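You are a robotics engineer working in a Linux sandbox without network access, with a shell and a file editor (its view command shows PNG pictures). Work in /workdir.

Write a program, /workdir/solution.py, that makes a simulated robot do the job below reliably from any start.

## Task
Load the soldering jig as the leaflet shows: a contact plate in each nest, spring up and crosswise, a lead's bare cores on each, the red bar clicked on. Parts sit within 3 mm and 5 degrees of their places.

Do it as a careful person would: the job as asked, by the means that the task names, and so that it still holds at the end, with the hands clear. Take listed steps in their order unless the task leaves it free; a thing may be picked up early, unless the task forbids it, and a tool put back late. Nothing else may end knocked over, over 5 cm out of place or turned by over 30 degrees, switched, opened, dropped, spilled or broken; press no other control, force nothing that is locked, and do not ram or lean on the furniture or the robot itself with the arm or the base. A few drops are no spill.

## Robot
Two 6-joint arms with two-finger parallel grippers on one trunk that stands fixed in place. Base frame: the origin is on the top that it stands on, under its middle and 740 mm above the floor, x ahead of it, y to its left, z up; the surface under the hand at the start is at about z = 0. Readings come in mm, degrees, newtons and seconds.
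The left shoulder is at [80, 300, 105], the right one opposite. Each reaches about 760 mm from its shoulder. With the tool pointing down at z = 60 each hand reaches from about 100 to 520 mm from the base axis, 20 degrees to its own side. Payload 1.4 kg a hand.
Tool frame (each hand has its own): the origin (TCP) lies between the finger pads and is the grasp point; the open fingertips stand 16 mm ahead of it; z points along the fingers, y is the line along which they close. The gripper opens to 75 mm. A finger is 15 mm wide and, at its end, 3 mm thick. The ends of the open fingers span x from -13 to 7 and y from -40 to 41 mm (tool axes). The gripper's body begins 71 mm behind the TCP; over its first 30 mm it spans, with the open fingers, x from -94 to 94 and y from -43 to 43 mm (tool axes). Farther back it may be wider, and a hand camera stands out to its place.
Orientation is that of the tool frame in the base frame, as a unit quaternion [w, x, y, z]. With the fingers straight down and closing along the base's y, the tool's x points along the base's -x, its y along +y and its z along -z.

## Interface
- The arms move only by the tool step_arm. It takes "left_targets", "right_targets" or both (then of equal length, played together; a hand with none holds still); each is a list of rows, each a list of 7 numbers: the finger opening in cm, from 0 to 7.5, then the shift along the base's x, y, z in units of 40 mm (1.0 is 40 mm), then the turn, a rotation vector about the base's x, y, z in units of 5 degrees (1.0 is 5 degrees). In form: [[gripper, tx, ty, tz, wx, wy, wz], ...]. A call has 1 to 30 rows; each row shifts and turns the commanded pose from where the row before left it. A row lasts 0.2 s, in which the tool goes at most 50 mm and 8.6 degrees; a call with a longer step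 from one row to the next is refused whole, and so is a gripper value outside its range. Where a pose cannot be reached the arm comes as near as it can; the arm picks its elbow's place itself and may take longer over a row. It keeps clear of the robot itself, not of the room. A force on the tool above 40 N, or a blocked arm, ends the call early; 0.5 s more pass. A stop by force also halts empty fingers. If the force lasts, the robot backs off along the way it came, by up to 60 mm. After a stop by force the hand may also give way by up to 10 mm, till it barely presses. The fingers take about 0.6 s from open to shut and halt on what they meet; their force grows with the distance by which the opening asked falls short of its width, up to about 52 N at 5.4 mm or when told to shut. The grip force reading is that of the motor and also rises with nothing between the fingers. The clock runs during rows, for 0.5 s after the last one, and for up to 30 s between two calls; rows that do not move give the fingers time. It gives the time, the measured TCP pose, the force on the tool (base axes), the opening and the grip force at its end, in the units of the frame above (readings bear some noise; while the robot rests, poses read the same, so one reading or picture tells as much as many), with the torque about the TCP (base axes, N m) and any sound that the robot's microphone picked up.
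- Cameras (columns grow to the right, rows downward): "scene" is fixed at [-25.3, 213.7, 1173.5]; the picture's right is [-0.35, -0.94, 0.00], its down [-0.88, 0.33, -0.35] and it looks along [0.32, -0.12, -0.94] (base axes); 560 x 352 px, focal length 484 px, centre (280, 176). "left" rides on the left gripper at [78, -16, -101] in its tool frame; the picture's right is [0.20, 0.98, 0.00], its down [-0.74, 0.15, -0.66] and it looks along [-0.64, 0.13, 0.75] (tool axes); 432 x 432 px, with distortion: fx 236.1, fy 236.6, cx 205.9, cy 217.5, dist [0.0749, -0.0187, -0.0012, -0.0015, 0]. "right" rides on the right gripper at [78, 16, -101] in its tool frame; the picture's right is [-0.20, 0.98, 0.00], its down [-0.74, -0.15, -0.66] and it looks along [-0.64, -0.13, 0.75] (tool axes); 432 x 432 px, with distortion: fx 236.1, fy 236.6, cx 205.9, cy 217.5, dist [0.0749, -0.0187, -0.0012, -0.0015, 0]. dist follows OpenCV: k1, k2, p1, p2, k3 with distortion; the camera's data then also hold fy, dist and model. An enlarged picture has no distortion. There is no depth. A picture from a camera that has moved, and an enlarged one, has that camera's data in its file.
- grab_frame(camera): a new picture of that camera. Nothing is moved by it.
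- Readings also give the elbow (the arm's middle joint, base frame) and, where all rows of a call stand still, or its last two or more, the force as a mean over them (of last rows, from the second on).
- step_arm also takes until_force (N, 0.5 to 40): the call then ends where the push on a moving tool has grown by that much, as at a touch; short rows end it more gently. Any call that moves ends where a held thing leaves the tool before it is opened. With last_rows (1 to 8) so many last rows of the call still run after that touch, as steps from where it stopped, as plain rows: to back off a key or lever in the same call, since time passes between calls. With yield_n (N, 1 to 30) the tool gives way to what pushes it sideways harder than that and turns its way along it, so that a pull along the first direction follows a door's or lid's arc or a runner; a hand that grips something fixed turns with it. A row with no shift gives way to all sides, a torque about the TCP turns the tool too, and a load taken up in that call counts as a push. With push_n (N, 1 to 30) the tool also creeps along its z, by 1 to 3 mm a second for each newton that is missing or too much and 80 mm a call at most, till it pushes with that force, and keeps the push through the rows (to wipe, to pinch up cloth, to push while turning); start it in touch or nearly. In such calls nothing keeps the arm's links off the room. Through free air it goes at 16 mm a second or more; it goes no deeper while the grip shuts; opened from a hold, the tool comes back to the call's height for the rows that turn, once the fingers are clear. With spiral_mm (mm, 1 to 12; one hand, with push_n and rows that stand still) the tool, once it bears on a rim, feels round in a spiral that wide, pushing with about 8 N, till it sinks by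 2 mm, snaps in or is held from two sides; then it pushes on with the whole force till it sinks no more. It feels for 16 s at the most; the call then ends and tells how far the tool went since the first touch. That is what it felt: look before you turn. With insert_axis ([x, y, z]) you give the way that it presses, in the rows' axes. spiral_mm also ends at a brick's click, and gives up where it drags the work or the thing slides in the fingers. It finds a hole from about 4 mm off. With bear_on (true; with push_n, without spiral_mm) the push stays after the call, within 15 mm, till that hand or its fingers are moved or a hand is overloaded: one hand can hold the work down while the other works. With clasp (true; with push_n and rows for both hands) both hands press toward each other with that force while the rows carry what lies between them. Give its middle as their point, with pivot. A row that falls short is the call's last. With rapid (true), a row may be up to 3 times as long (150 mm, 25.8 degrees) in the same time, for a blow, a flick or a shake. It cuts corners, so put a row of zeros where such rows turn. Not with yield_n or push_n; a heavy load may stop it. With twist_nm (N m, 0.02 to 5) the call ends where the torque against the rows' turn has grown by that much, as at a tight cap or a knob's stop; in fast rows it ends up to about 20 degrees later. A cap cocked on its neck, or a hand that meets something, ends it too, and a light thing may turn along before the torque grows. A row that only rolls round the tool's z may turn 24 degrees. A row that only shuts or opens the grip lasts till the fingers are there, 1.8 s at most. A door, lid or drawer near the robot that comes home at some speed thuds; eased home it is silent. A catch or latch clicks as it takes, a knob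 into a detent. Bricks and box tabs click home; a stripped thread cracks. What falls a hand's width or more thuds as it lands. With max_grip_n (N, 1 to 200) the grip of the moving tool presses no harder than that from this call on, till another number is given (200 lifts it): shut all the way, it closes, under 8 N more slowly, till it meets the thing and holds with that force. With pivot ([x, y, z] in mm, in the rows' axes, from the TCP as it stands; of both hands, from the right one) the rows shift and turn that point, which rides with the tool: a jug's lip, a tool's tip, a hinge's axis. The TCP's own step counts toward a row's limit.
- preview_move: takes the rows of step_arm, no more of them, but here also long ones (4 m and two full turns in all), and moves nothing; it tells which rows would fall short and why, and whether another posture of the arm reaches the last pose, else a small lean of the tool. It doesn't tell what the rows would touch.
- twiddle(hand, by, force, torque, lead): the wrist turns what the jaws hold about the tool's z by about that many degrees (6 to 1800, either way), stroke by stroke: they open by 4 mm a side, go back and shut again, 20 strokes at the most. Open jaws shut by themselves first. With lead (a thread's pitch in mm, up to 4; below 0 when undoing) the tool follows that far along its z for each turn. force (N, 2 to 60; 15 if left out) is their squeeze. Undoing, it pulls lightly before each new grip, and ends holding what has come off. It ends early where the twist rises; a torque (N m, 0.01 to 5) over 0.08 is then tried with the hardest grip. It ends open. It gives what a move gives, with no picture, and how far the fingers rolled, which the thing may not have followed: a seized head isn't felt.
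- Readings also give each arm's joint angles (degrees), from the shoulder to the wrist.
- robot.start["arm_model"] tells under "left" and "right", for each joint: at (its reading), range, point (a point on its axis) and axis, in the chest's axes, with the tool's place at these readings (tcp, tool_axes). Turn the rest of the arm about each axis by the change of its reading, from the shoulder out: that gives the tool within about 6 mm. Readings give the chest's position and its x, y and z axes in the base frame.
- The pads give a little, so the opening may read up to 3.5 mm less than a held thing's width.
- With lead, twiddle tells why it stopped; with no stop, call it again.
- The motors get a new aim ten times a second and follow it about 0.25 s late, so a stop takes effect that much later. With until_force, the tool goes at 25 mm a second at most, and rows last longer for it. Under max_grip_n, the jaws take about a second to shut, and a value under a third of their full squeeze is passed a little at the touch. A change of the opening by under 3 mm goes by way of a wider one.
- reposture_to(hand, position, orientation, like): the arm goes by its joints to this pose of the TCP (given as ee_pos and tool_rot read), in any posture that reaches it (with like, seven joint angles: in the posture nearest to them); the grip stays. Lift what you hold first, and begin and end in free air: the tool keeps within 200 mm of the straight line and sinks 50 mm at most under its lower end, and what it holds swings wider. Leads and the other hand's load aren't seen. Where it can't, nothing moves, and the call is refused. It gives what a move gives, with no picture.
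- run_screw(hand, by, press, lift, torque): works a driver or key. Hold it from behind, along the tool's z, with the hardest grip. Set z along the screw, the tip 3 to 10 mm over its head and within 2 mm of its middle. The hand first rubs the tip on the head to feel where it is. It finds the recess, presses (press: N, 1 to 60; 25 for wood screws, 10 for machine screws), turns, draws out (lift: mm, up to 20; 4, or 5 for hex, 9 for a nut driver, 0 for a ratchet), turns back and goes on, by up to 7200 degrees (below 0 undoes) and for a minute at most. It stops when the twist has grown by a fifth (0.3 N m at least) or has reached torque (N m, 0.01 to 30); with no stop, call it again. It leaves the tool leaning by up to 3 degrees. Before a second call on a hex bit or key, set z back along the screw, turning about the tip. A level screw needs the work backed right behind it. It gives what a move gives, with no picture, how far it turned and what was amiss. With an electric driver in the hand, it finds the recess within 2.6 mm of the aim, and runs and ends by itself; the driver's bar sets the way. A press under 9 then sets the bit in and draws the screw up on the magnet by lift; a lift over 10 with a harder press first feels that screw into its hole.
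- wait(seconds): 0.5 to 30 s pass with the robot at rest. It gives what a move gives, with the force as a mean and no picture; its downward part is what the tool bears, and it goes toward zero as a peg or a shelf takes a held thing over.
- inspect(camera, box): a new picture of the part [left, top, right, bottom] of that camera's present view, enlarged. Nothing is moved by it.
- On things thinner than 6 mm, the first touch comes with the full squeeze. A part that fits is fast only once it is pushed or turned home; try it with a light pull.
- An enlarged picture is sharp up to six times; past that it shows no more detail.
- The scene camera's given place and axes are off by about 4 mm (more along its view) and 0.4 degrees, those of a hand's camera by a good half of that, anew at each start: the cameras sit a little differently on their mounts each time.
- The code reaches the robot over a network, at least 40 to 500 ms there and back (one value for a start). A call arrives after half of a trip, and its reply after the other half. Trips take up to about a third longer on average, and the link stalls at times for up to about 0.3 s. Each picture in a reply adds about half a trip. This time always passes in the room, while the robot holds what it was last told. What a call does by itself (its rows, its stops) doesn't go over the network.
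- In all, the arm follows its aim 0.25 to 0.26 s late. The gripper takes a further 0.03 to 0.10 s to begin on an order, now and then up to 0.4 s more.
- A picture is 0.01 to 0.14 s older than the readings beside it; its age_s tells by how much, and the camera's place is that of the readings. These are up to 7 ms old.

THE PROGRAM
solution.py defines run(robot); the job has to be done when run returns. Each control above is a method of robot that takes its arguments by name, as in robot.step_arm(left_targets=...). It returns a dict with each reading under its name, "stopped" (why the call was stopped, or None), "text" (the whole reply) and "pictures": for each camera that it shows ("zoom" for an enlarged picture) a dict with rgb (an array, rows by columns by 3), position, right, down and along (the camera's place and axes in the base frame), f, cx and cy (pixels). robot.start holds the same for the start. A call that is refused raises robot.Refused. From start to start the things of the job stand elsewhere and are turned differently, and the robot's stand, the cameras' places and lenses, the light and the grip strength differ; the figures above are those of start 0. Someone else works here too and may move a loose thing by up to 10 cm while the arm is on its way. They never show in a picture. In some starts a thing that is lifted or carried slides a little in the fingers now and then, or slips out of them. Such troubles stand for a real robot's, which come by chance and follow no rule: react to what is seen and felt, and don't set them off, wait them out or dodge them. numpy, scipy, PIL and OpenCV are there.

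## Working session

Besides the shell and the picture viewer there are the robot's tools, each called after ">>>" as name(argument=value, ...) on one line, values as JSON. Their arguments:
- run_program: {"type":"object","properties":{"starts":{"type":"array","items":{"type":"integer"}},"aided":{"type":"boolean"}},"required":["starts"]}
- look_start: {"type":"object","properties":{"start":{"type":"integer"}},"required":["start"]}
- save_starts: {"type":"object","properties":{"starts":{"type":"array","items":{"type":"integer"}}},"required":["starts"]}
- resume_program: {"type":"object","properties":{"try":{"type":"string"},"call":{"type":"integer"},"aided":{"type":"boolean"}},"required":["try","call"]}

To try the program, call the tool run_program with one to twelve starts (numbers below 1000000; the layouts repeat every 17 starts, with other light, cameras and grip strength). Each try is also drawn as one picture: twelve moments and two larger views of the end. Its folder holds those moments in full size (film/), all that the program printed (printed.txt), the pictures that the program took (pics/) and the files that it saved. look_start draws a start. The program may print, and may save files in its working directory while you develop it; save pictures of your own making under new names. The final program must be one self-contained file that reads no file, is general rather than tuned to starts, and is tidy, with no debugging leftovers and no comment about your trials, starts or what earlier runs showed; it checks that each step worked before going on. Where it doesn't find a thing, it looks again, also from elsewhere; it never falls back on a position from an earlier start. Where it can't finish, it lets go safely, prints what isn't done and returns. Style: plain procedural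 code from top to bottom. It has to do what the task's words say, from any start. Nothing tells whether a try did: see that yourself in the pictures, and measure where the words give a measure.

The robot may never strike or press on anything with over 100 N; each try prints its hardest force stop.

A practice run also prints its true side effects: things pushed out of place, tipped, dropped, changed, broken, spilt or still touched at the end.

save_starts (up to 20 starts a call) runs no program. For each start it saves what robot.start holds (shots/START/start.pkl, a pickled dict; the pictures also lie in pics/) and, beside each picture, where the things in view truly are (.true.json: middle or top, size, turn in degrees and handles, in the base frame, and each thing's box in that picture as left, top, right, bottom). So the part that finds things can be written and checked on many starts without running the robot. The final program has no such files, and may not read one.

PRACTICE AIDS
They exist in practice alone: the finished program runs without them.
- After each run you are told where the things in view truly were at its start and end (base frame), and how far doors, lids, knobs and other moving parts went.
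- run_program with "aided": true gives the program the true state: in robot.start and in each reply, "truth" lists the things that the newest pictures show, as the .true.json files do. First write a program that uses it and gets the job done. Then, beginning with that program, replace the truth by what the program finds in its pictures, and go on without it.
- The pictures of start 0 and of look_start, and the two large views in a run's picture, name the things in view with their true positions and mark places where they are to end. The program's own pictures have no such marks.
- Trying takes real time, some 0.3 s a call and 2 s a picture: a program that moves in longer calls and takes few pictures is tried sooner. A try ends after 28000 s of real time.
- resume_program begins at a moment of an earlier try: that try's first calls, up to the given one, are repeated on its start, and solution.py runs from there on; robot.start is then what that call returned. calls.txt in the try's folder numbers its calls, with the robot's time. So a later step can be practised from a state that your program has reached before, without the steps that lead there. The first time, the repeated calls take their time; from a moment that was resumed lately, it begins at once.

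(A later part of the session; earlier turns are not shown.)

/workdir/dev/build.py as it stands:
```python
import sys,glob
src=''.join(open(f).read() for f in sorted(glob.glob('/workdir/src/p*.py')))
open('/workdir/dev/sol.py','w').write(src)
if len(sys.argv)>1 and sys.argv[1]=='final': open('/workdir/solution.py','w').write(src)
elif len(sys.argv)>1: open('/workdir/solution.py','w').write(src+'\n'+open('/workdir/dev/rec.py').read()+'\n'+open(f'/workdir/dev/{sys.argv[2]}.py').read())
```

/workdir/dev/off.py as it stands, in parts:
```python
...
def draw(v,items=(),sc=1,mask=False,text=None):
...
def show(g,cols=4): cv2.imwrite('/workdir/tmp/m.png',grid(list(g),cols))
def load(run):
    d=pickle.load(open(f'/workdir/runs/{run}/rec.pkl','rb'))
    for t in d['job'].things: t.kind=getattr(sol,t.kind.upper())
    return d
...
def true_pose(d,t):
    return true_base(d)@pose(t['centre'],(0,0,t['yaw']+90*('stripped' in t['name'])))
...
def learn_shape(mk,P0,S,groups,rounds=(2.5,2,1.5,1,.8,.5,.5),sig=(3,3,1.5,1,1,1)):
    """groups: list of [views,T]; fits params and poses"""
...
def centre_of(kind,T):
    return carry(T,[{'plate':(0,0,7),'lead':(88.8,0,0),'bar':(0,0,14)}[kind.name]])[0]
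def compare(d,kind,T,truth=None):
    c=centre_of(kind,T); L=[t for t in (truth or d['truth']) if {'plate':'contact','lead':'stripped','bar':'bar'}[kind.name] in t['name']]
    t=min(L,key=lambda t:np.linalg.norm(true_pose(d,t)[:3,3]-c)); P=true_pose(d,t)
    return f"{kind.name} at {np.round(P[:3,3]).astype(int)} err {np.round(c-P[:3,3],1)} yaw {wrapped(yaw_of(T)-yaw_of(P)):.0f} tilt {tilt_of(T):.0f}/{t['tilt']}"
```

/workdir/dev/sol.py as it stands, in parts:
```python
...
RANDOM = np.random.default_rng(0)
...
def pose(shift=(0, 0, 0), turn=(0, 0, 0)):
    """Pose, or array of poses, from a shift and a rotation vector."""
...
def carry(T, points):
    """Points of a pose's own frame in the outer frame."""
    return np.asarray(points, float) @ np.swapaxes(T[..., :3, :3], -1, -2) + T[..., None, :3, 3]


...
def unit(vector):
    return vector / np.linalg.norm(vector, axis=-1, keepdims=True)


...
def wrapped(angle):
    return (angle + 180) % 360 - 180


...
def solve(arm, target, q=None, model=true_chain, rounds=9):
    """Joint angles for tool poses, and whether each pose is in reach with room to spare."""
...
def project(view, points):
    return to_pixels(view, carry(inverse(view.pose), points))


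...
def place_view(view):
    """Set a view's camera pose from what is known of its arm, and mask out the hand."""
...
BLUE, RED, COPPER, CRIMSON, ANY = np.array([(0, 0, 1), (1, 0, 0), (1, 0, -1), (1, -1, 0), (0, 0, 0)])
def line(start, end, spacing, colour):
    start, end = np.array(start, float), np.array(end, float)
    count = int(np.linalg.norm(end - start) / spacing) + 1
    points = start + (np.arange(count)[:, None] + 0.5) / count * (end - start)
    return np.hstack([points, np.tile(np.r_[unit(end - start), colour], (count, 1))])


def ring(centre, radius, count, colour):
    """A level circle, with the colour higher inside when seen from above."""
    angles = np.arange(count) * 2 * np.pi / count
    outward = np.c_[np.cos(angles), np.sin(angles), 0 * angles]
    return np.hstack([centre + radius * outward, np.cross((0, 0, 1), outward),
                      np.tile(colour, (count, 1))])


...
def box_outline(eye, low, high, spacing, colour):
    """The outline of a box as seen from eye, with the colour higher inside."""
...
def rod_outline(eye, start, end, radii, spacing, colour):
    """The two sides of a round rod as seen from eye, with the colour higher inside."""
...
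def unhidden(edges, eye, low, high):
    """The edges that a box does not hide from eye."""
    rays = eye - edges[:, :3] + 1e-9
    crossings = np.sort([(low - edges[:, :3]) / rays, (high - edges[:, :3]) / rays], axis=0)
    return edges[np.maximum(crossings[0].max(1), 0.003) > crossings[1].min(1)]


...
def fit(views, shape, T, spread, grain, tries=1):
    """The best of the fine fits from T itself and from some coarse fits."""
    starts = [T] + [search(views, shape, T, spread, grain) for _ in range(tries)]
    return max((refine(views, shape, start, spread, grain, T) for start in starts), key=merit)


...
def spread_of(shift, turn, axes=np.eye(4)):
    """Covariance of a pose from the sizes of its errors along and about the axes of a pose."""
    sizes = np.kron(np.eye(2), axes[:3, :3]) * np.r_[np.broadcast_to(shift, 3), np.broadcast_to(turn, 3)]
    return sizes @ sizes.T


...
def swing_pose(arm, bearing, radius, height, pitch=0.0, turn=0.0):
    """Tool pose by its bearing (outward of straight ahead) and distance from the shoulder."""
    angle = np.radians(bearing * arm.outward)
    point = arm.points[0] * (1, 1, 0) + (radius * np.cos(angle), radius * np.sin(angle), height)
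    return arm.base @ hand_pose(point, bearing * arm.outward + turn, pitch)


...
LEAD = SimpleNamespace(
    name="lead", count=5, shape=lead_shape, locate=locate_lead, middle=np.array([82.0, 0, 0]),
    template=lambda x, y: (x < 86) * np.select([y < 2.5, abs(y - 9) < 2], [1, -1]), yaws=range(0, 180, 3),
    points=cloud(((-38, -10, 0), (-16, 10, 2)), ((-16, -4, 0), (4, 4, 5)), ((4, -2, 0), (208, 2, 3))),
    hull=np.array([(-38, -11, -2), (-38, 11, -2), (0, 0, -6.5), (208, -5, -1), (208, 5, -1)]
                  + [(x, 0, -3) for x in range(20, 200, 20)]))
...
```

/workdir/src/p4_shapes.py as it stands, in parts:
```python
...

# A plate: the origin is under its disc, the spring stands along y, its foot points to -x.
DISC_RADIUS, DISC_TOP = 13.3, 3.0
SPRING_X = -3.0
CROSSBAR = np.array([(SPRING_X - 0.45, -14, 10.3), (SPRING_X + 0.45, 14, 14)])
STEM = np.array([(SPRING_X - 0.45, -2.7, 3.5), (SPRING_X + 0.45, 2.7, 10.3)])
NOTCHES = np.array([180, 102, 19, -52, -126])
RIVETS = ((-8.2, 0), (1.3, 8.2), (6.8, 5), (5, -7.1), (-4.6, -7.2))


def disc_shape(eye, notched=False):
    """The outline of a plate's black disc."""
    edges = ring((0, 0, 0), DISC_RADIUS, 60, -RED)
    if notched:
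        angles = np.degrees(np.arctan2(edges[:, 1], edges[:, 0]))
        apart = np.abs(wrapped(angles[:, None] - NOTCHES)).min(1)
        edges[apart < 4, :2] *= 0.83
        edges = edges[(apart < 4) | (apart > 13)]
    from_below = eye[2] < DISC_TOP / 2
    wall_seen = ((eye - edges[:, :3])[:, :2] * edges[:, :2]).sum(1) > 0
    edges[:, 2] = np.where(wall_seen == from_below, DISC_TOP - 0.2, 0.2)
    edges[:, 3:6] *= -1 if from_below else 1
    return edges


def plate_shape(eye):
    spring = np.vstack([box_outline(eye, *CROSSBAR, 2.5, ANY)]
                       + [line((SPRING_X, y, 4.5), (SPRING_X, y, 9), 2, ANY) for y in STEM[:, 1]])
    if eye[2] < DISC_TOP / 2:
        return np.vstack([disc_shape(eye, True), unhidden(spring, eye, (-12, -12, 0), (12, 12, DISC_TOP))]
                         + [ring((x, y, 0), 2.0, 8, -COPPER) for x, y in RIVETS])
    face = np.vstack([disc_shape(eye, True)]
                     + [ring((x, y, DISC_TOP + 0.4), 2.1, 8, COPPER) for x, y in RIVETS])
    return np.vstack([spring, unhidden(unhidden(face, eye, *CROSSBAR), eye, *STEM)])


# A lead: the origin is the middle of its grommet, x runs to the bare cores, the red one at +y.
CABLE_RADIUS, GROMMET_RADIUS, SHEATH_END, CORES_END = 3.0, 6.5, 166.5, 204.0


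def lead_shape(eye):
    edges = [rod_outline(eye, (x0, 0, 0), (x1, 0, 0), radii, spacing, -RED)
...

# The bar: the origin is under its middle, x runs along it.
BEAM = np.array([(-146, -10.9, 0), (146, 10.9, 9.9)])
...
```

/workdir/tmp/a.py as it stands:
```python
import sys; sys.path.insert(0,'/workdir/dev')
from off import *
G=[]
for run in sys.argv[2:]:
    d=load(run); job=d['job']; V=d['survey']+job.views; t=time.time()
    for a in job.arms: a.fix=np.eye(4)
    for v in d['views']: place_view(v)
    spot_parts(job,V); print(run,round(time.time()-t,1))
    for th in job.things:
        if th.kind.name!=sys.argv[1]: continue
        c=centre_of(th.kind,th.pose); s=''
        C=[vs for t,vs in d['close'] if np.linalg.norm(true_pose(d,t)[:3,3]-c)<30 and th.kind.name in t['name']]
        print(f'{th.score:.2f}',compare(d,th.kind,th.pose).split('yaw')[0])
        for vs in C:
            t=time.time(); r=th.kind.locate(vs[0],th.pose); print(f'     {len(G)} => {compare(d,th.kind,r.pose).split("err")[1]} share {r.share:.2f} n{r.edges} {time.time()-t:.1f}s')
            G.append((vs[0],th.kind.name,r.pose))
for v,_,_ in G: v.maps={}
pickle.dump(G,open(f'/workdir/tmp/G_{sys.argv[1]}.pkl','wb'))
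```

```bash
cd /workdir; python3 tmp/a.py lead 017_start0 017_start6 017_start11 017_start4;  python3 tmp/a.py bar 017_start0 017_start6 017_start11 017_start4
```

```text
017_start0 11.5
0.96 lead at [-90 460   5] err [ 4.3  5.3 -1. ] 
     0 =>  [3.2 5.2 0.9] yaw -1 tilt 3/1 share 0.62 n158 0.6s
     1 =>  [ 7.9  5.9 -5. ] yaw 0 tilt 2/1 share 0.56 n158 0.5s
0.81 lead at [ 34 379  21] err [4.6 0.8 7. ] 
     2 =>  [5.1 1.9 0.6] yaw -1 tilt 3/0 share 0.56 n158 0.5s
     3 =>  [7.4 1.4 0.4] yaw -1 tilt 1/0 share 0.51 n158 0.6s
0.76 lead at [-121   30   17] err [-0.6  8.8  3. ] 
     4 =>  [ 0.3 -4.4 -1.5] yaw -1 tilt 1/1 share 0.53 n158 0.6s
     5 =>  [-1.  -8.  -5.2] yaw -1 tilt 1/1 share 0.63 n104 0.5s
0.74 lead at [ -6 254  20] err [6.8 0.4 0. ] 
     6 =>  [ 7.8  4.  -6.6] yaw 2 tilt 3/7 share 0.56 n158 0.6s
     7 =>  [12.5 -1.2 -3. ] yaw -3 tilt 1/7 share 0.52 n158 0.6s
0.56 lead at [66 43 17] err [-2.4  3.8  3. ] 
     8 =>  [0.2 9.  2.3] yaw -0 tilt 2/1 share 0.46 n122 0.6s
     9 =>  [  0.1 -12.4 -11.3] yaw -0 tilt 3/1 share 0.63 n117 0.6s
017_start6 8.7
0.92 lead at [-105  173    5] err [ 7.8  1.  -1. ] 
     10 =>  [-5.2 -0.2 -1. ] yaw -1 tilt 3/1 share 0.43 n155 0.8s
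     11 =>  [  7.6  -1.8 -14. ] yaw 180 tilt 2/1 share 0.70 n65 0.8s
0.91 lead at [-97 494   5] err [26.7 17.7 -1. ] 
0.73 lead at [-88 312  21] err [-10.8   2.4  -1. ] 
     12 =>  [ 7.4  1.1 -0.8] yaw 1 tilt 5/0 share 0.50 n158 0.7s
     13 =>  [ 8.  -2.  -3.6] yaw 1 tilt 3/0 share 0.38 n158 0.6s
0.69 lead at [-91 266  21] err [-9.8  0.4 -1. ] 
     14 =>  [ 4.3 -0.1 -0.2] yaw -0 tilt 5/0 share 0.48 n158 0.6s
     15 =>  [ 5.4 -0.6 -0.5] yaw 0 tilt 3/0 share 0.40 n158 0.6s
0.67 lead at [68 37 17] err [-1.6  3.8  3. ] 
     16 =>  [ 0.8  5.  -2. ] yaw 1 tilt 2/1 share 0.48 n158 0.5s
     17 =>  [ 0.3 11.6 -7.1] yaw 1 tilt 0/1 share 0.60 n78 0.6s
0.52 lead at [68 37 17] err [-162.   -38.2   11. ] 
017_start11 10.2
0.92 lead at [ -6 490   5] err [ 8.5  6.1 -1. ] 
     18 =>  [4.4 4.3 1.1] yaw -1 tilt 3/1 share 0.45 n158 0.8s
     19 =>  [5.4 3.3 0.7] yaw 0 tilt 1/1 share 0.43 n158 0.9s
0.85 lead at [ 30 296  21] err [ 8.8  2.4 -1. ] 
     20 =>  [ 2.   4.8 -5.6] yaw 0 tilt 2/0 share 0.51 n158 0.9s
     21 =>  [ 6.   0.4 -0.4] yaw 0 tilt 3/0 share 0.45 n158 0.8s
0.80 lead at [ 27 343  21] err [ 5.8  1.4 -1. ] 
     22 =>  [ 1.   5.6 -6.9] yaw -0 tilt 2/0 share 0.51 n158 0.8s
     23 =>  [ 5.9  0.3 -0.4] yaw 1 tilt 3/0 share 0.44 n158 0.8s
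0.77 lead at [-44 210  19] err [0.3 0.4 1. ] 
     24 =>  [ 9.2  7.1 -3.7] yaw 2 tilt 0/7 share 0.44 n158 0.9s
     25 =>  [ 9.7  3.9 -0.1] yaw -2 tilt 2/7 share 0.38 n158 0.8s
0.68 lead at [-55   0  17] err [-0.6 -5.2  3. ] 
     26 =>  [ 4.2  7.7 -5.7] yaw 0 tilt 1/1 share 0.44 n158 0.7s
     27 =>  [  1.2   4.  -11.5] yaw -0 tilt 2/1 share 0.82 n63 0.6s
0.53 lead at [-55   0  17] err [-39.  -25.2  11. ] 
017_start4 12.1
0.93 lead at [-117  475    5] err [-3.8  7.7 -1. ] 
     28 =>  [-14.8   2.8  -6.3] yaw 0 tilt 1/1 share 0.58 n80 0.6s
     29 =>  [  7.7  -2.6 -17.1] yaw 1 tilt 2/1 share 0.64 n121 0.6s
0.80 lead at [-63 269  21] err [ 3.8  3.4 -1. ] 
     30 =>  [5.5 3.  0.5] yaw -0 tilt 6/0 share 0.53 n158 0.6s
     31 =>  [-27.3   3.1 -11.5] yaw -180 tilt 1/0 share 0.44 n62 0.6s
0.79 lead at [-61 222  21] err [ 5.8  2.  -1. ] 
     32 =>  [3.7 2.4 0.2] yaw -1 tilt 4/0 share 0.50 n158 0.6s
     33 =>  [6.4 1.5 0.1] yaw -0 tilt 3/0 share 0.41 n158 0.6s
0.78 lead at [-67 410  21] err [ 5.8  6.4 -1. ] 
     34 =>  [12.9 -0.3 -9.5] yaw 0 tilt 2/0 share 0.44 n106 0.6s
     35 =>  [-11.9   6.6 -15.5] yaw -0 tilt 1/0 share 0.55 n147 0.6s
0.78 lead at [-117  475    5] err [-5.8 -8.3 15. ] 
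     36 =>  [23.9 -1.1 12. ] yaw -180 tilt 1/1 share 0.46 n71 0.5s
     37 =>  [-17.9   6.1  12. ] yaw 1 tilt 2/1 share 0.39 n105 0.5s
0.77 lead at [-66 363  21] err [ 6.8  5.4 -1. ] 
     38 =>  [3.9 2.5 1.5] yaw -0 tilt 6/0 share 0.54 n158 0.6s
     39 =>  [-28.5   3.7 -15.1] yaw 180 tilt 1/0 share 0.51 n62 0.5s
0.47 lead at [-61 222  21] err [ -33.  -211.2    7. ] 
017_start0 9.8
0.82 bar at [  61 -452   14] err [ 1. -2.  0.] 
     0 =>  [0.5 0.  3.1] yaw -180 tilt 0/0 share 0.74 n190 0.2s
     1 =>  [-1.6 -1.8  3.1] yaw 180 tilt 1/0 share 0.68 n196 0.2s
017_start6 7.7
0.64 bar at [  -6 -445   14] err [ 0. -1.  0.] 
     2 =>  [ 0.8 -0.7  2.6] yaw -0 tilt 1/0 share 0.77 n199 0.2s
     3 =>  [ 0.1 -2.   1.7] yaw -1 tilt 3/0 share 0.60 n123 0.2s
017_start11 7.5
0.58 bar at [ -75 -457   14] err [17.  3.  0.] 
     4 =>  [ 1.3 -3.1 -0.8] yaw 180 tilt 1/0 share 0.58 n199 0.2s
     5 =>  [ 1.3  0.4 -0.6] yaw 179 tilt 1/0 share 0.58 n199 0.2s
017_start4 7.8
0.75 bar at [  -4 -471   14] err [6. 1. 0.] 
     6 =>  [6.1 2.3 5.3] yaw -180 tilt 2/0 share 0.52 n195 0.2s
     7 =>  [ 3.7 -0.2  7.7] yaw -180 tilt 4/0 share 0.53 n122 0.2s
```

```bash
cd /workdir; sed -i "s/'lead':(88.8,0,0)/'lead':(83.3,0,0)/" dev/off.py; cat > tmp/b.py <<'E'
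import sys; sys.path.insert(0,'/workdir/dev')
from off import *
out=[]
for run in ('017_start0','017_start11'):
    d=load(run)
    for v in d['views']: place_view(v)
    for t,vs in [c for c in d['close'] if 'lead' in c[0]['name'] and len(c[1])==3][:4:3]:
        T=true_pose(d,t)@pose((-83.3,0,0))
        r=fit(vs,lead_shape,T,spread_of((3,3,3),(5,3,1),T),.3,3); print(r.share,compare(d,LEAD,r.pose))
        out+=[draw(v,[(lead_shape,r.pose)],1.15) for v in vs]
show(out[:9],3)
E
time python3 tmp/b.py
```

```text
0.5439229774314912 lead at [-90 460   5] err [0.1 1.2 0.8] yaw -1 tilt 4/1
0.4367198001547607 lead at [ 34 379  21] err [2.2 0.1 0.6] yaw -1 tilt 0/0
0.523696546750079 lead at [ -6 490   5] err [0.4 2.9 1.2] yaw -1 tilt 8/1
0.4166105910201787 lead at [ 27 343  21] err [1.2 0.4 0.6] yaw 0 tilt 4/0
real	0m2.988s
user	0m3.933s
sys	0m0.371s
```

View /workdir/tmp/m.png

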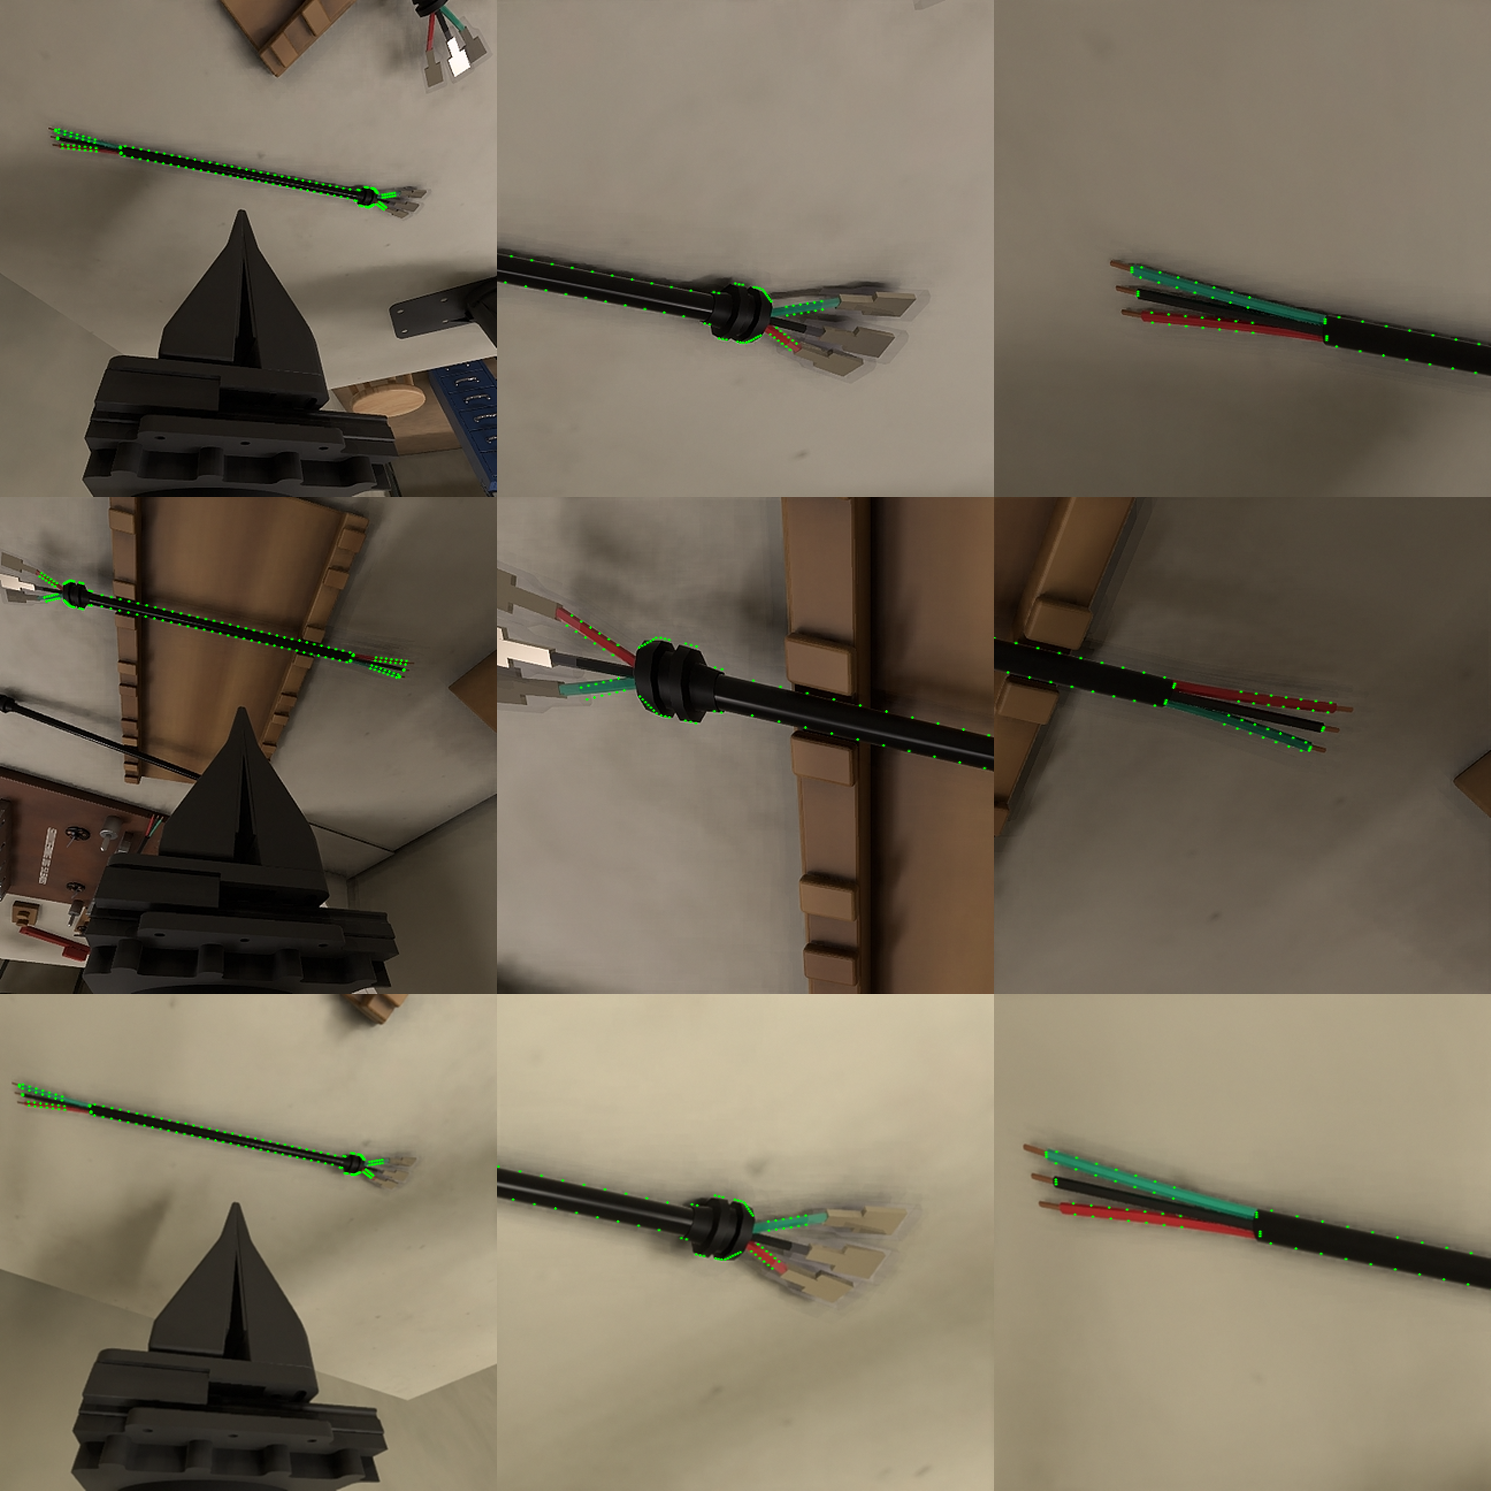

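```bash
cd /workdir; cat > tmp/b.py <<'E'
import sys; sys.path.insert(0,'/workdir/dev')
from off import *
groups=[]
for run in ('017_start0','017_start11','017_start6','017_start4'):
    d=load(run)
    for v in d['views']: place_view(v)
    for t,vs in [c for c in d['close'] if 'lead' in c[0]['name'] and len(c[1])==3]:
        T=true_pose(d,t)@pose((-83.3,0,0))
        r=fit(vs,lead_shape,T,spread_of((3,3,2),(3,3,1),T),.3,3); print(round(r.share,2),r.edges,compare(d,LEAD,r.pose))
        if r.edges>270 and r.share>.38 and t['tilt']<3:
            e=vs[0].pose[:3,3]; c=carry(r.pose,[(83,0,0)])[0]; c2=e+(c-e)*(e[2]-t['centre'][2])/(e[2]-c[2])
            groups.append([vs[1:],pose(c2-c)@r.pose])
for g in groups:
    for v in g[0]: v.maps={}
pickle.dump(groups,open('tmp/LG.pkl','wb'))
out=[]
for V,T in groups[:12]:
    v=V[0]; c=project(v,carry(T,[(-8,0,0)]))[0]*2.6
    out.append(cv2.getRectSubPix(draw(v,[(lead_shape,T)],2.6),(380,300),(float(c[0]),float(c[1]))))
show(out,4)
E
time python3 tmp/b.py
```

```text
0.54 286 lead at [-90 460   5] err [0.  1.1 0.9] yaw -1 tilt 2/1
0.46 290 lead at [-90 460   5] err [1.7 1.1 0.4] yaw -0 tilt 1/1
0.52 287 lead at [ 34 379  21] err [1.2 0.9 0.2] yaw -0 tilt 5/0
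0.43 288 lead at [ 34 379  21] err [ 2.  -0.   0.5] yaw -1 tilt 0/0
0.46 290 lead at [-121   30   17] err [ 0.2  1.2 -0.3] yaw -1 tilt 1/1
0.5 208 lead at [-121   30   17] err [-0.6 -3.  -2.6] yaw -0 tilt 1/1
0.5 287 lead at [ -6 490   5] err [0.3 2.8 1.4] yaw -1 tilt 6/1
0.39 287 lead at [ -6 490   5] err [0.6 1.8 1.4] yaw -0 tilt 2/1
0.49 286 lead at [ 27 343  21] err [0.5 2.4 0.5] yaw 0 tilt 6/0
0.41 288 lead at [ 27 343  21] err [1.2 0.3 0.6] yaw 0 tilt 3/0
0.49 286 lead at [ 30 296  21] err [0.6 2.  0.6] yaw 0 tilt 6/0
0.4 287 lead at [ 30 296  21] err [1.2 0.4 0.4] yaw 0 tilt 3/0
0.4 288 lead at [-44 210  19] err [4.2 2.8 1. ] yaw 1 tilt 4/7
0.37 288 lead at [-44 210  19] err [3.3 3.  2.8] yaw -2 tilt 4/7
0.44 284 lead at [-97 494   5] err [ 0.7  0.4 -0.2] yaw -0 tilt 6/1
0.35 287 lead at [-97 494   5] err [ 1.4  1.2 -0.1] yaw 0 tilt 2/1
0.44 280 lead at [-105  173    5] err [-0.5  0.1 -0.4] yaw -0 tilt 6/1
0.66 121 lead at [-105  173    5] err [  1.7  -1.8 -14.5] yaw 1 tilt 8/1
0.49 286 lead at [-88 312  21] err [ 0.9  1.5 -0.8] yaw 0 tilt 6/0
0.35 287 lead at [-88 312  21] err [ 1.1  0.6 -0.2] yaw 0 tilt 2/0
0.39 189 lead at [-67 410  21] err [ 3.2  1.  -0.8] yaw -0 tilt 1/0
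0.45 242 lead at [-67 410  21] err [-1.6  3.9 -2.9] yaw 1 tilt 4/0
0.62 185 lead at [-117  475    5] err [ -8.4   1.7 -14.1] yaw 1 tilt 7/1
0.52 208 lead at [-117  475    5] err [ 2.8 -0.7 -9.3] yaw 1 tilt 5/1
real	0m13.860s
user	0m20.415s
sys	0m1.042s
```

View /workdir/tmp/m.png

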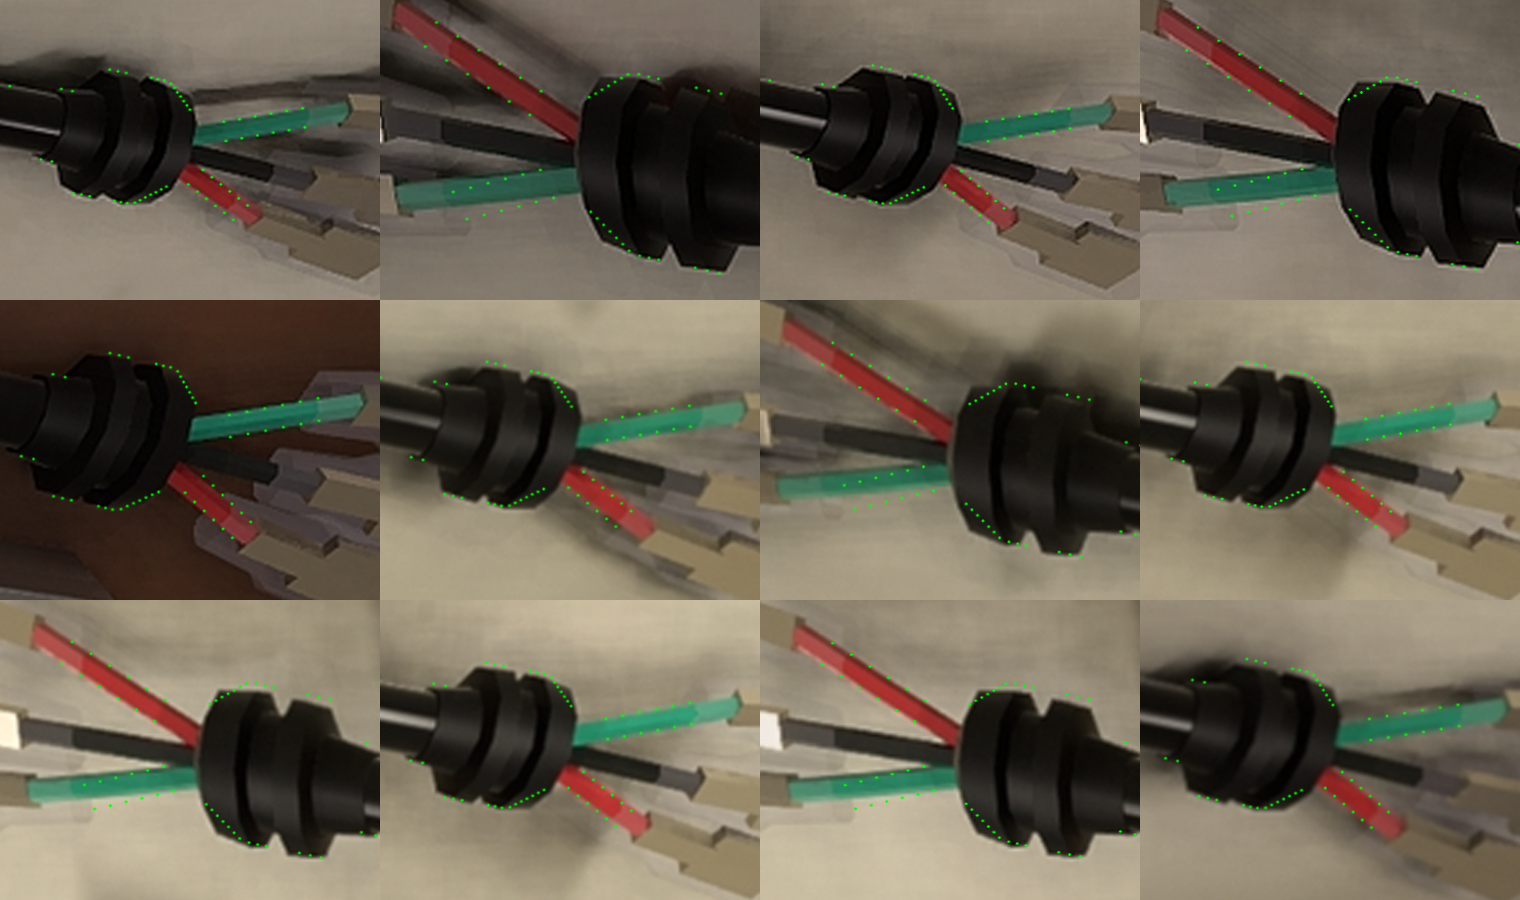

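```bash
cd /workdir; cat > tmp/c.py <<'E'
import sys; sys.path.insert(0,'/workdir/dev')
from off import *
groups=pickle.load(open('tmp/LG.pkl','rb'))
for g in groups:
    T=g[1]; g[1]=T@pose(turn=(-np.degrees(np.arcsin(T[2,1])),0,0))
def face_outline(eye,x,radius,inner,forward,colour):
    left=unit(np.cross(eye-(x,0,0),(1,0,0))); 
    up=np.cross((1,0,0),left)*-np.sign((eye[0]-x)*forward)
    ang=np.linspace(np.arccos(inner/radius),.25,4); E=[]
    for s in(1,-1):
        P=(x,0,0)+radius*(np.outer(np.cos(ang),s*left)+np.outer(np.sin(ang),up))
        if s*forward<0: P=P[::-1]
        E+=[line(a,b,9,colour) for a,b in zip(P,P[1:])]
    return np.vstack(E)
names='xt rt x1 rg xf rs rc xs xe ye'.split()
P0=np.array([-6.8,4.2,-3.4,6.3,3.8,3.7,3,166.5,204,5, 2.6,0,6.4,0, 2.6,0,6.4,0, 2.6,0,0,1.0])
S=np.array([.7,.7,.7,.3,.01,.3,.2,2,2,.5]+[1,1,1.5,2]*2+[.5,.5,1,.2])
def mk(p):
    xt,rt,x1,rg,xf,rs,rc,xs,xe,ye=p[:10]; w=p[10:18].reshape(2,4); y0,z0,z1,rw=p[18:]
    def L(E,n): return E
    def rod(eye,a,b,r,n,c): 
        return rod_outline(eye,a,b,r,np.linalg.norm(np.subtract(a,b))/(n-.5),c)
    def f(eye):
        E=[rod(eye,(xt,0,0),(x1,0,0),(rt,rg),4,-RED),rod(eye,(-3,0,0),(-1.2,0,0),rg,2,-RED),rod(eye,(1.2,0,0),(3.4,0,0),rg,2,-RED),rod(eye,(6.5,0,0),(8.5,0,0),rs,2,-RED),rod(eye,(11,0,0),(160,0,0),rc,30,-RED),
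           face_outline(eye,xf,rg,4.3,1,-RED)]
        for (a,b,c,d),s,col in zip(w,(1,-1),(CRIMSON,-CRIMSON)):
            E+=[rod(eye,(-9.5,s*a,b),(-18,s*c,d),rw,6,col),rod(eye,(180,s*y0,z0),(xe,s*ye,z1),rw,6,col)]
        for x,y,z,fw,col in((xs,1.9,0,-1,CRIMSON),(xs,-1.9,0,-1,-CRIMSON),(xe,0,z1,1,-RED),(xe,-ye,z1,1,-CRIMSON)):
            ac=fw*.6*unit(np.cross(eye-(x,y,z),(1,0,0))); E.append(line((x,y,z)-ac,(x,y,z)+ac,.5,col))
        return np.vstack(E)
    return f
p=learn_shape(mk,P0,S,groups,rounds=(2,1.5,1,.8,.6,.5),sig=(3,3,.5,1.5,1.5,2))
print(dict(zip(names,p.round(2).tolist())),p[10:].round(2))
out=[]
for V,T in groups[:8]:
    v=V[0]; c=project(v,carry(T,[(-8,0,0)]))[0]*2.6
    out.append(cv2.getRectSubPix(draw(v,[(mk(p),T)],2.6),(380,260),(float(c[0]),float(c[1]))))
show(out,4)
E
time python3 tmp/c.py
```

```text
[ -6.83   4.24  -3.88   6.26   3.8    3.52   2.78 166.9  203.96   4.68   2.84  -0.84   6.22  -1.99   2.6   -0.43   5.41  -1.39   2.38  -0.39  -0.39   0.93] median mm 0.067
{'xt': -6.83, 'rt': 4.24, 'x1': -3.88, 'rg': 6.26, 'xf': 3.8, 'rs': 3.52, 'rc': 2.78, 'xs': 166.9, 'xe': 203.96, 'ye': 4.68} [ 2.84 -0.84  6.22 -1.99  2.6  -0.43  5.41 -1.39  2.38 -0.39 -0.39  0.93]
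real	0m58.317s
user	0m58.941s
sys	0m0.268s
```

View /workdir/tmp/m.png

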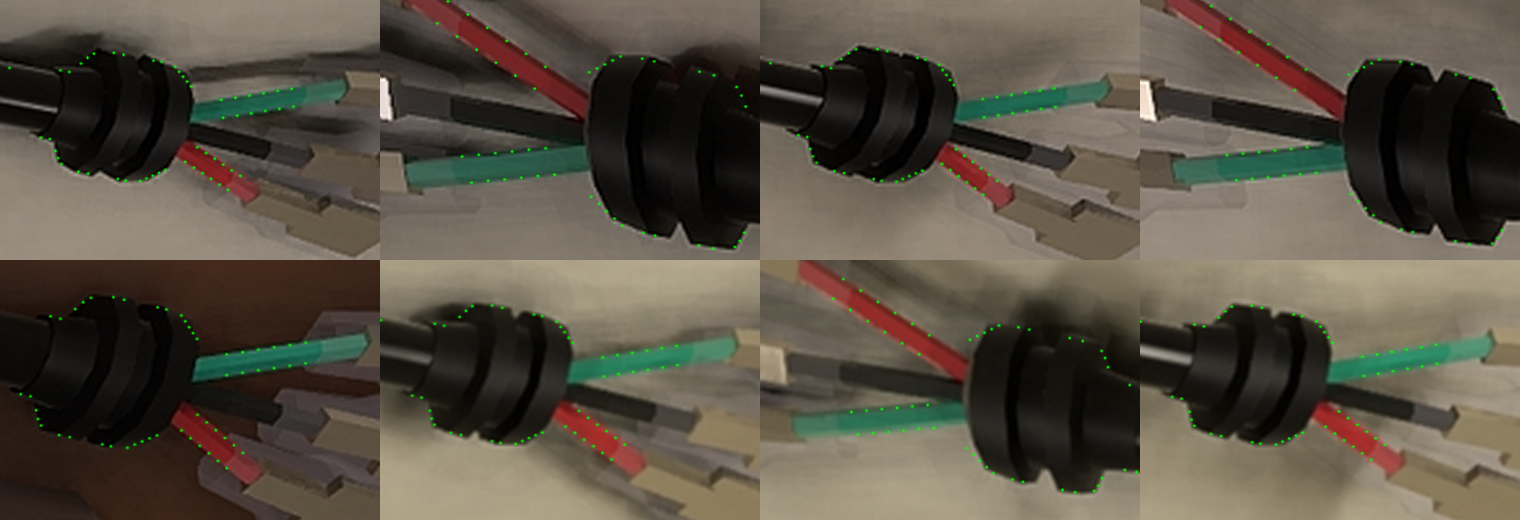

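```bash
cd /workdir; python3 - <<'E'
s=open('/workdir/src/p4_shapes.py').read()
a=s.index("# A plate: the origin"); b=s.index("# The bar: the origin")
s=s[:a]+'''# A plate: the origin is under its disc, the spring stands along y, its foot points to -x.
DISC_RADIUS, DISC_TOP = 13.45, 2.7
SPRING_X = -3.0
CROSSBAR = np.array([(SPRING_X - 0.4, -14.15, 10.5), (SPRING_X + 0.4, 14.15, 13.9)])
STEM = np.array([(SPRING_X - 0.4, -2.6, 3.3), (SPRING_X + 0.4, 2.6, 10.5)])
NOTCHES = np.array([180, 102, 19, -52, -126])
RIVETS = ((-8.5, 0), (1.2, 8.45), (6.7, 5.2), (4.9, -7), (-4.65, -7.1))


def disc_shape(eye, notched=False):
    """The outline of a plate's black disc."""
    edges = ring((0, 0, 0), DISC_RADIUS, 60, -RED)
    if notched:
        angles = np.degrees(np.arctan2(edges[:, 1], edges[:, 0]))
        apart = np.abs(wrapped(angles[:, None] - NOTCHES)).min(1)
        edges[apart < 4, :2] *= 0.87
        edges = edges[(apart < 4) | (apart > 13)]
    from_below = eye[2] < DISC_TOP / 2
    wall_seen = ((eye - edges[:, :3])[:, :2] * edges[:, :2]).sum(1) > 0
    edges[:, 2] = np.where(wall_seen == from_below, DISC_TOP - 0.1, 0.1)
    edges[:, 3:6] *= -1 if from_below else 1
    return edges


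def plate_shape(eye):
    spring = np.vstack([box_outline(eye, *CROSSBAR, 2.5, ANY)]
                       + [line((SPRING_X, y, 4.5), (SPRING_X, y, 9), 2, ANY) for y in STEM[:, 1]])
    if eye[2] < DISC_TOP / 2:
        return np.vstack([disc_shape(eye, True), unhidden(spring, eye, (-12, -12, 0), (12, 12, DISC_TOP))]
                         + [ring((x, y, 0), 2.25, 8, -COPPER) for x, y in RIVETS])
    face = np.vstack([disc_shape(eye, True), line((-4, -2.6, 3.25), (-10, -2.6, 3.25), 1.5, -BLUE),
                      line((-10, 2.6, 3.25), (-4, 2.6, 3.25), 1.5, -BLUE)]
                     + [ring((x, y, 3.3), 2.15, 8, COPPER) for x, y in RIVETS])
    return np.vstack([spring, unhidden(unhidden(face, eye, *CROSSBAR), eye, *STEM)])


# A lead: the origin is the middle of its grommet, x runs to the bare cores, the red one at +y.
CABLE_RADIUS, GROMMET_RADIUS, GROMMET_FACE, SHEATH_END, CORES_END = 2.8, 6.25, 3.8, 166.9, 204.0


def lead_shape(eye):
    edges = [rod_outline(eye, (x0, 0, 0), (x1, 0, 0), radii, spacing, -RED)
             for x0, x1, radii, spacing in (
                 (-6.8, -3.9, (4.25, GROMMET_RADIUS), 0.7), (-3, -1.2, GROMMET_RADIUS, 1),
                 (1.2, 3.4, GROMMET_RADIUS, 1.2), (6.5, 8.5, 3.5, 1.5), (11, SHEATH_END - 2, CABLE_RADIUS, 5))]
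    left = unit(np.cross(eye - (GROMMET_FACE, 0, 0), (1, 0, 0)))
    back = np.cross(left, (1, 0, 0)) * np.sign(eye[0] - GROMMET_FACE)
    for side, angles in ((1, np.linspace(0.8, 0.25, 4)), (-1, np.linspace(0.25, 0.8, 4))):
        arc = GROMMET_RADIUS * (np.outer(np.cos(angles), side * left) + np.outer(np.sin(angles), back))
        edges += [line(a, b, 9, -RED) for a, b in itertools.pairwise(arc + (GROMMET_FACE, 0, 0))]
    edges += [rod_outline(eye, start, end, 0.95, spacing, colour) for start, end, spacing, colour in (
        ((-9.5, 2.85, -0.85), (-18, 6.2, -2), 1.8, CRIMSON), ((-9.5, -2.6, -0.45), (-18, -5.4, -1.4), 1.8, -CRIMSON),
        ((180, 2.4, -0.4), (CORES_END, 4.7, -0.4), 4, CRIMSON), ((180, -2.4, -0.4), (CORES_END, -4.7, -0.4), 4, -CRIMSON))]
    for x, y, forward, colour in ((SHEATH_END, 1.9, -1, CRIMSON), (SHEATH_END, -1.9, -1, -CRIMSON),
                                  (CORES_END, 0, 1, -RED), (CORES_END, -4.7, 1, -CRIMSON)):
        across = forward * 0.6 * unit(np.cross(eye - (x, y, 0), (1, 0, 0)))
        edges.append(line((x, y, 0) - across, (x, y, 0) + across, 0.5, colour))
    return np.vstack(edges)


'''+s[b:]
open('/workdir/src/p4_shapes.py','w').write(s)
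E
cat > tmp/b.py <<'E'
import sys; sys.path.insert(0,'/workdir/dev')
from off import *
d=load('017_start0'); job=d['job']; a=job.arms[0]
print(a.limits,a.axes,a.points,a.zero,a.tool,job.arms[1].limits,job.arms[1].axes,sep='\n')
P=pose(RANDOM.uniform((-200,0,20),(100,500,30),(10000,3)),np.outer(RANDOM.uniform(-150,150,10000),(0,0,1)))@pose(turn=(0,170,0))
t=time.time(); q,ok=solve(a,P); print(time.time()-t,ok.mean())
for r in range(250,640,40): print(r,[ (lambda q,ok:q[1:4].round() if ok else None)(*solve(a,swing_pose(a,0,r,25,p))) for p in(-20,0,30)])
E
python3 tmp/b.py;  python3 tmp/a.py lead 017_start0 017_start11 | cut -c1-90
```

```text
[[-148.  -88.    2.  -88.    2. -118.]
 [ 173.  118.  175.   88.  178.  118.]]
[[ 0.    0.   -1.  ]
 [ 0.01  1.    0.  ]
 [ 0.01  1.    0.  ]
 [ 0.01  1.    0.  ]
 [ 1.   -0.01 -0.  ]
 [ 0.    0.01  1.  ]]
[[ 60.  300.   64.1]
 [ 80.  299.8 105. ]
 [190.8 298.8 344.7]
 [442.8 296.5 353.7]
 [482.2 296.2 279.6]
 [442.6 296.3 244.4]]
[ 0.52 24.81 76.9  78.43 89.59  0.59]
[[ -1.    -0.    -0.   398.3 ]
 [ -0.     1.    -0.01 295.3 ]
 [  0.    -0.01  -1.   113.5 ]
 [  0.     0.     0.     1.  ]]
[[-148.  -88.    2.  -88.    2. -118.]
 [ 173.  118.  175.   88.  178.  118.]]
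[[ 0.    0.    1.  ]
 [-0.01  1.    0.  ]
 [-0.01  1.    0.  ]
 [-0.01  1.    0.  ]
 [-1.   -0.01  0.02]
 [-0.02  0.01 -1.  ]]
1.005331039428711 0.7696
250 [array([ 26., 102.,  68.]), array([  8., 120.,  49.]), array([-20., 147.,  20.])]
290 [array([34., 90., 73.]), array([ 16., 110.,  51.]), array([-10., 140.,  17.])]
330 [array([43., 75., 79.]), array([24., 99., 54.]), array([ -1., 131.,  16.])]
370 [None, array([32., 86., 58.]), array([  7., 123.,  16.])]
410 [None, array([42., 70., 64.]), array([ 15., 113.,  18.])]
450 [None, array([53., 49., 73.]), array([ 23., 102.,  21.])]
490 [None, None, array([32., 89., 25.])]
530 [None, None, array([41., 74., 31.])]
570 [None, None, array([52., 55., 39.])]
610 [None, None, None]
017_start0 7.9
0.96 lead at [-90 460   5] err [ 0.8  1.  -1. ] 
     0 =>  [-0.9  0.3  0.8] yaw -1 tilt 1/1 share 0.82 n154 0.7s
     1 =>  [ 1.2 -0.2 -0.1] yaw -0 tilt 1/1 share 0.76 n154 0.6s
0.81 lead at [ 34 379  21] err [-0.7 -0.7  7. ] 
     2 =>  [-0.8  0.2  0.8] yaw -1 tilt 2/0 share 0.83 n154 0.6s
     3 =>  [ 1.3 -0.5  0.4] yaw -0 tilt 0/0 share 0.78 n154 0.6s
0.76 lead at [-121   30   17] err [-0.9  3.3  3. ] 
     4 =>  [ 0.5  1.9 -0.7] yaw -1 tilt 1/1 share 0.64 n154 0.6s
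     5 =>  [-0.4  2.6  2.2] yaw -1 tilt 1/1 share 0.69 n99 0.6s
0.74 lead at [ -6 254  20] err [1.3 0.1 0. ] 
     6 =>  [ 7.   1.8 -1.7] yaw 2 tilt 1/7 share 0.63 n154 0.6s
     7 =>  [7.5 0.7 3. ] yaw -3 tilt 1/7 share 0.64 n154 0.6s
0.56 lead at [66 43 17] err [-2.1 -1.7  3. ] 
     8 =>  [ 1.6  3.9 -2.1] yaw -1 tilt 1/1 share 0.43 n117 0.6s
     9 =>  [  0.  -13.5  -4.5] yaw -0 tilt 2/1 share 0.61 n113 0.6s
017_start11 7.7
0.92 lead at [ -6 490   5] err [ 3.2  4.4 -1. ] 
     10 =>  [-1.1  2.8  0.9] yaw -1 tilt 2/1 share 0.63 n154 0.6s
     11 =>  [-1.6 -2.4 -6. ] yaw 0 tilt 3/1 share 0.61 n154 0.6s
0.85 lead at [ 30 296  21] err [ 3.3  2.1 -1. ] 
     12 =>  [-0.6  2.4 -0. ] yaw -0 tilt 3/0 share 0.66 n154 0.6s
     13 =>  [-0.4 -0.5 -0.7] yaw 1 tilt 2/0 share 0.61 n154 0.6s
0.80 lead at [ 27 343  21] err [ 0.3  1.1 -1. ] 
     14 =>  [-0.8  2.8 -0.1] yaw -0 tilt 2/0 share 0.69 n154 0.6s
     15 =>  [-0.4 -0.6 -0.6] yaw 1 tilt 2/0 share 0.61 n154 0.6s
0.77 lead at [-44 210  19] err [-4.8 -1.5  1. ] 
     16 =>  [ 3.5  4.9 -4.4] yaw 2 tilt 1/7 share 0.58 n154 0.6s
     17 =>  [  3.   -3.1 -10.5] yaw -3 tilt 2/7 share 0.59 n154 0.6s
0.68 lead at [-55   0  17] err [ -0.9 -10.7   3. ] 
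     18 =>  [ 2.  -1.5 -2.1] yaw 0 tilt 2/1 share 0.52 n154 0.6s
     19 =>  [-0.3 -0.5 -0.5] yaw -0 tilt 1/1 share 0.92 n56 0.6s
0.53 lead at [-55   0  17] err [-39.  -30.7  11. ] 
```

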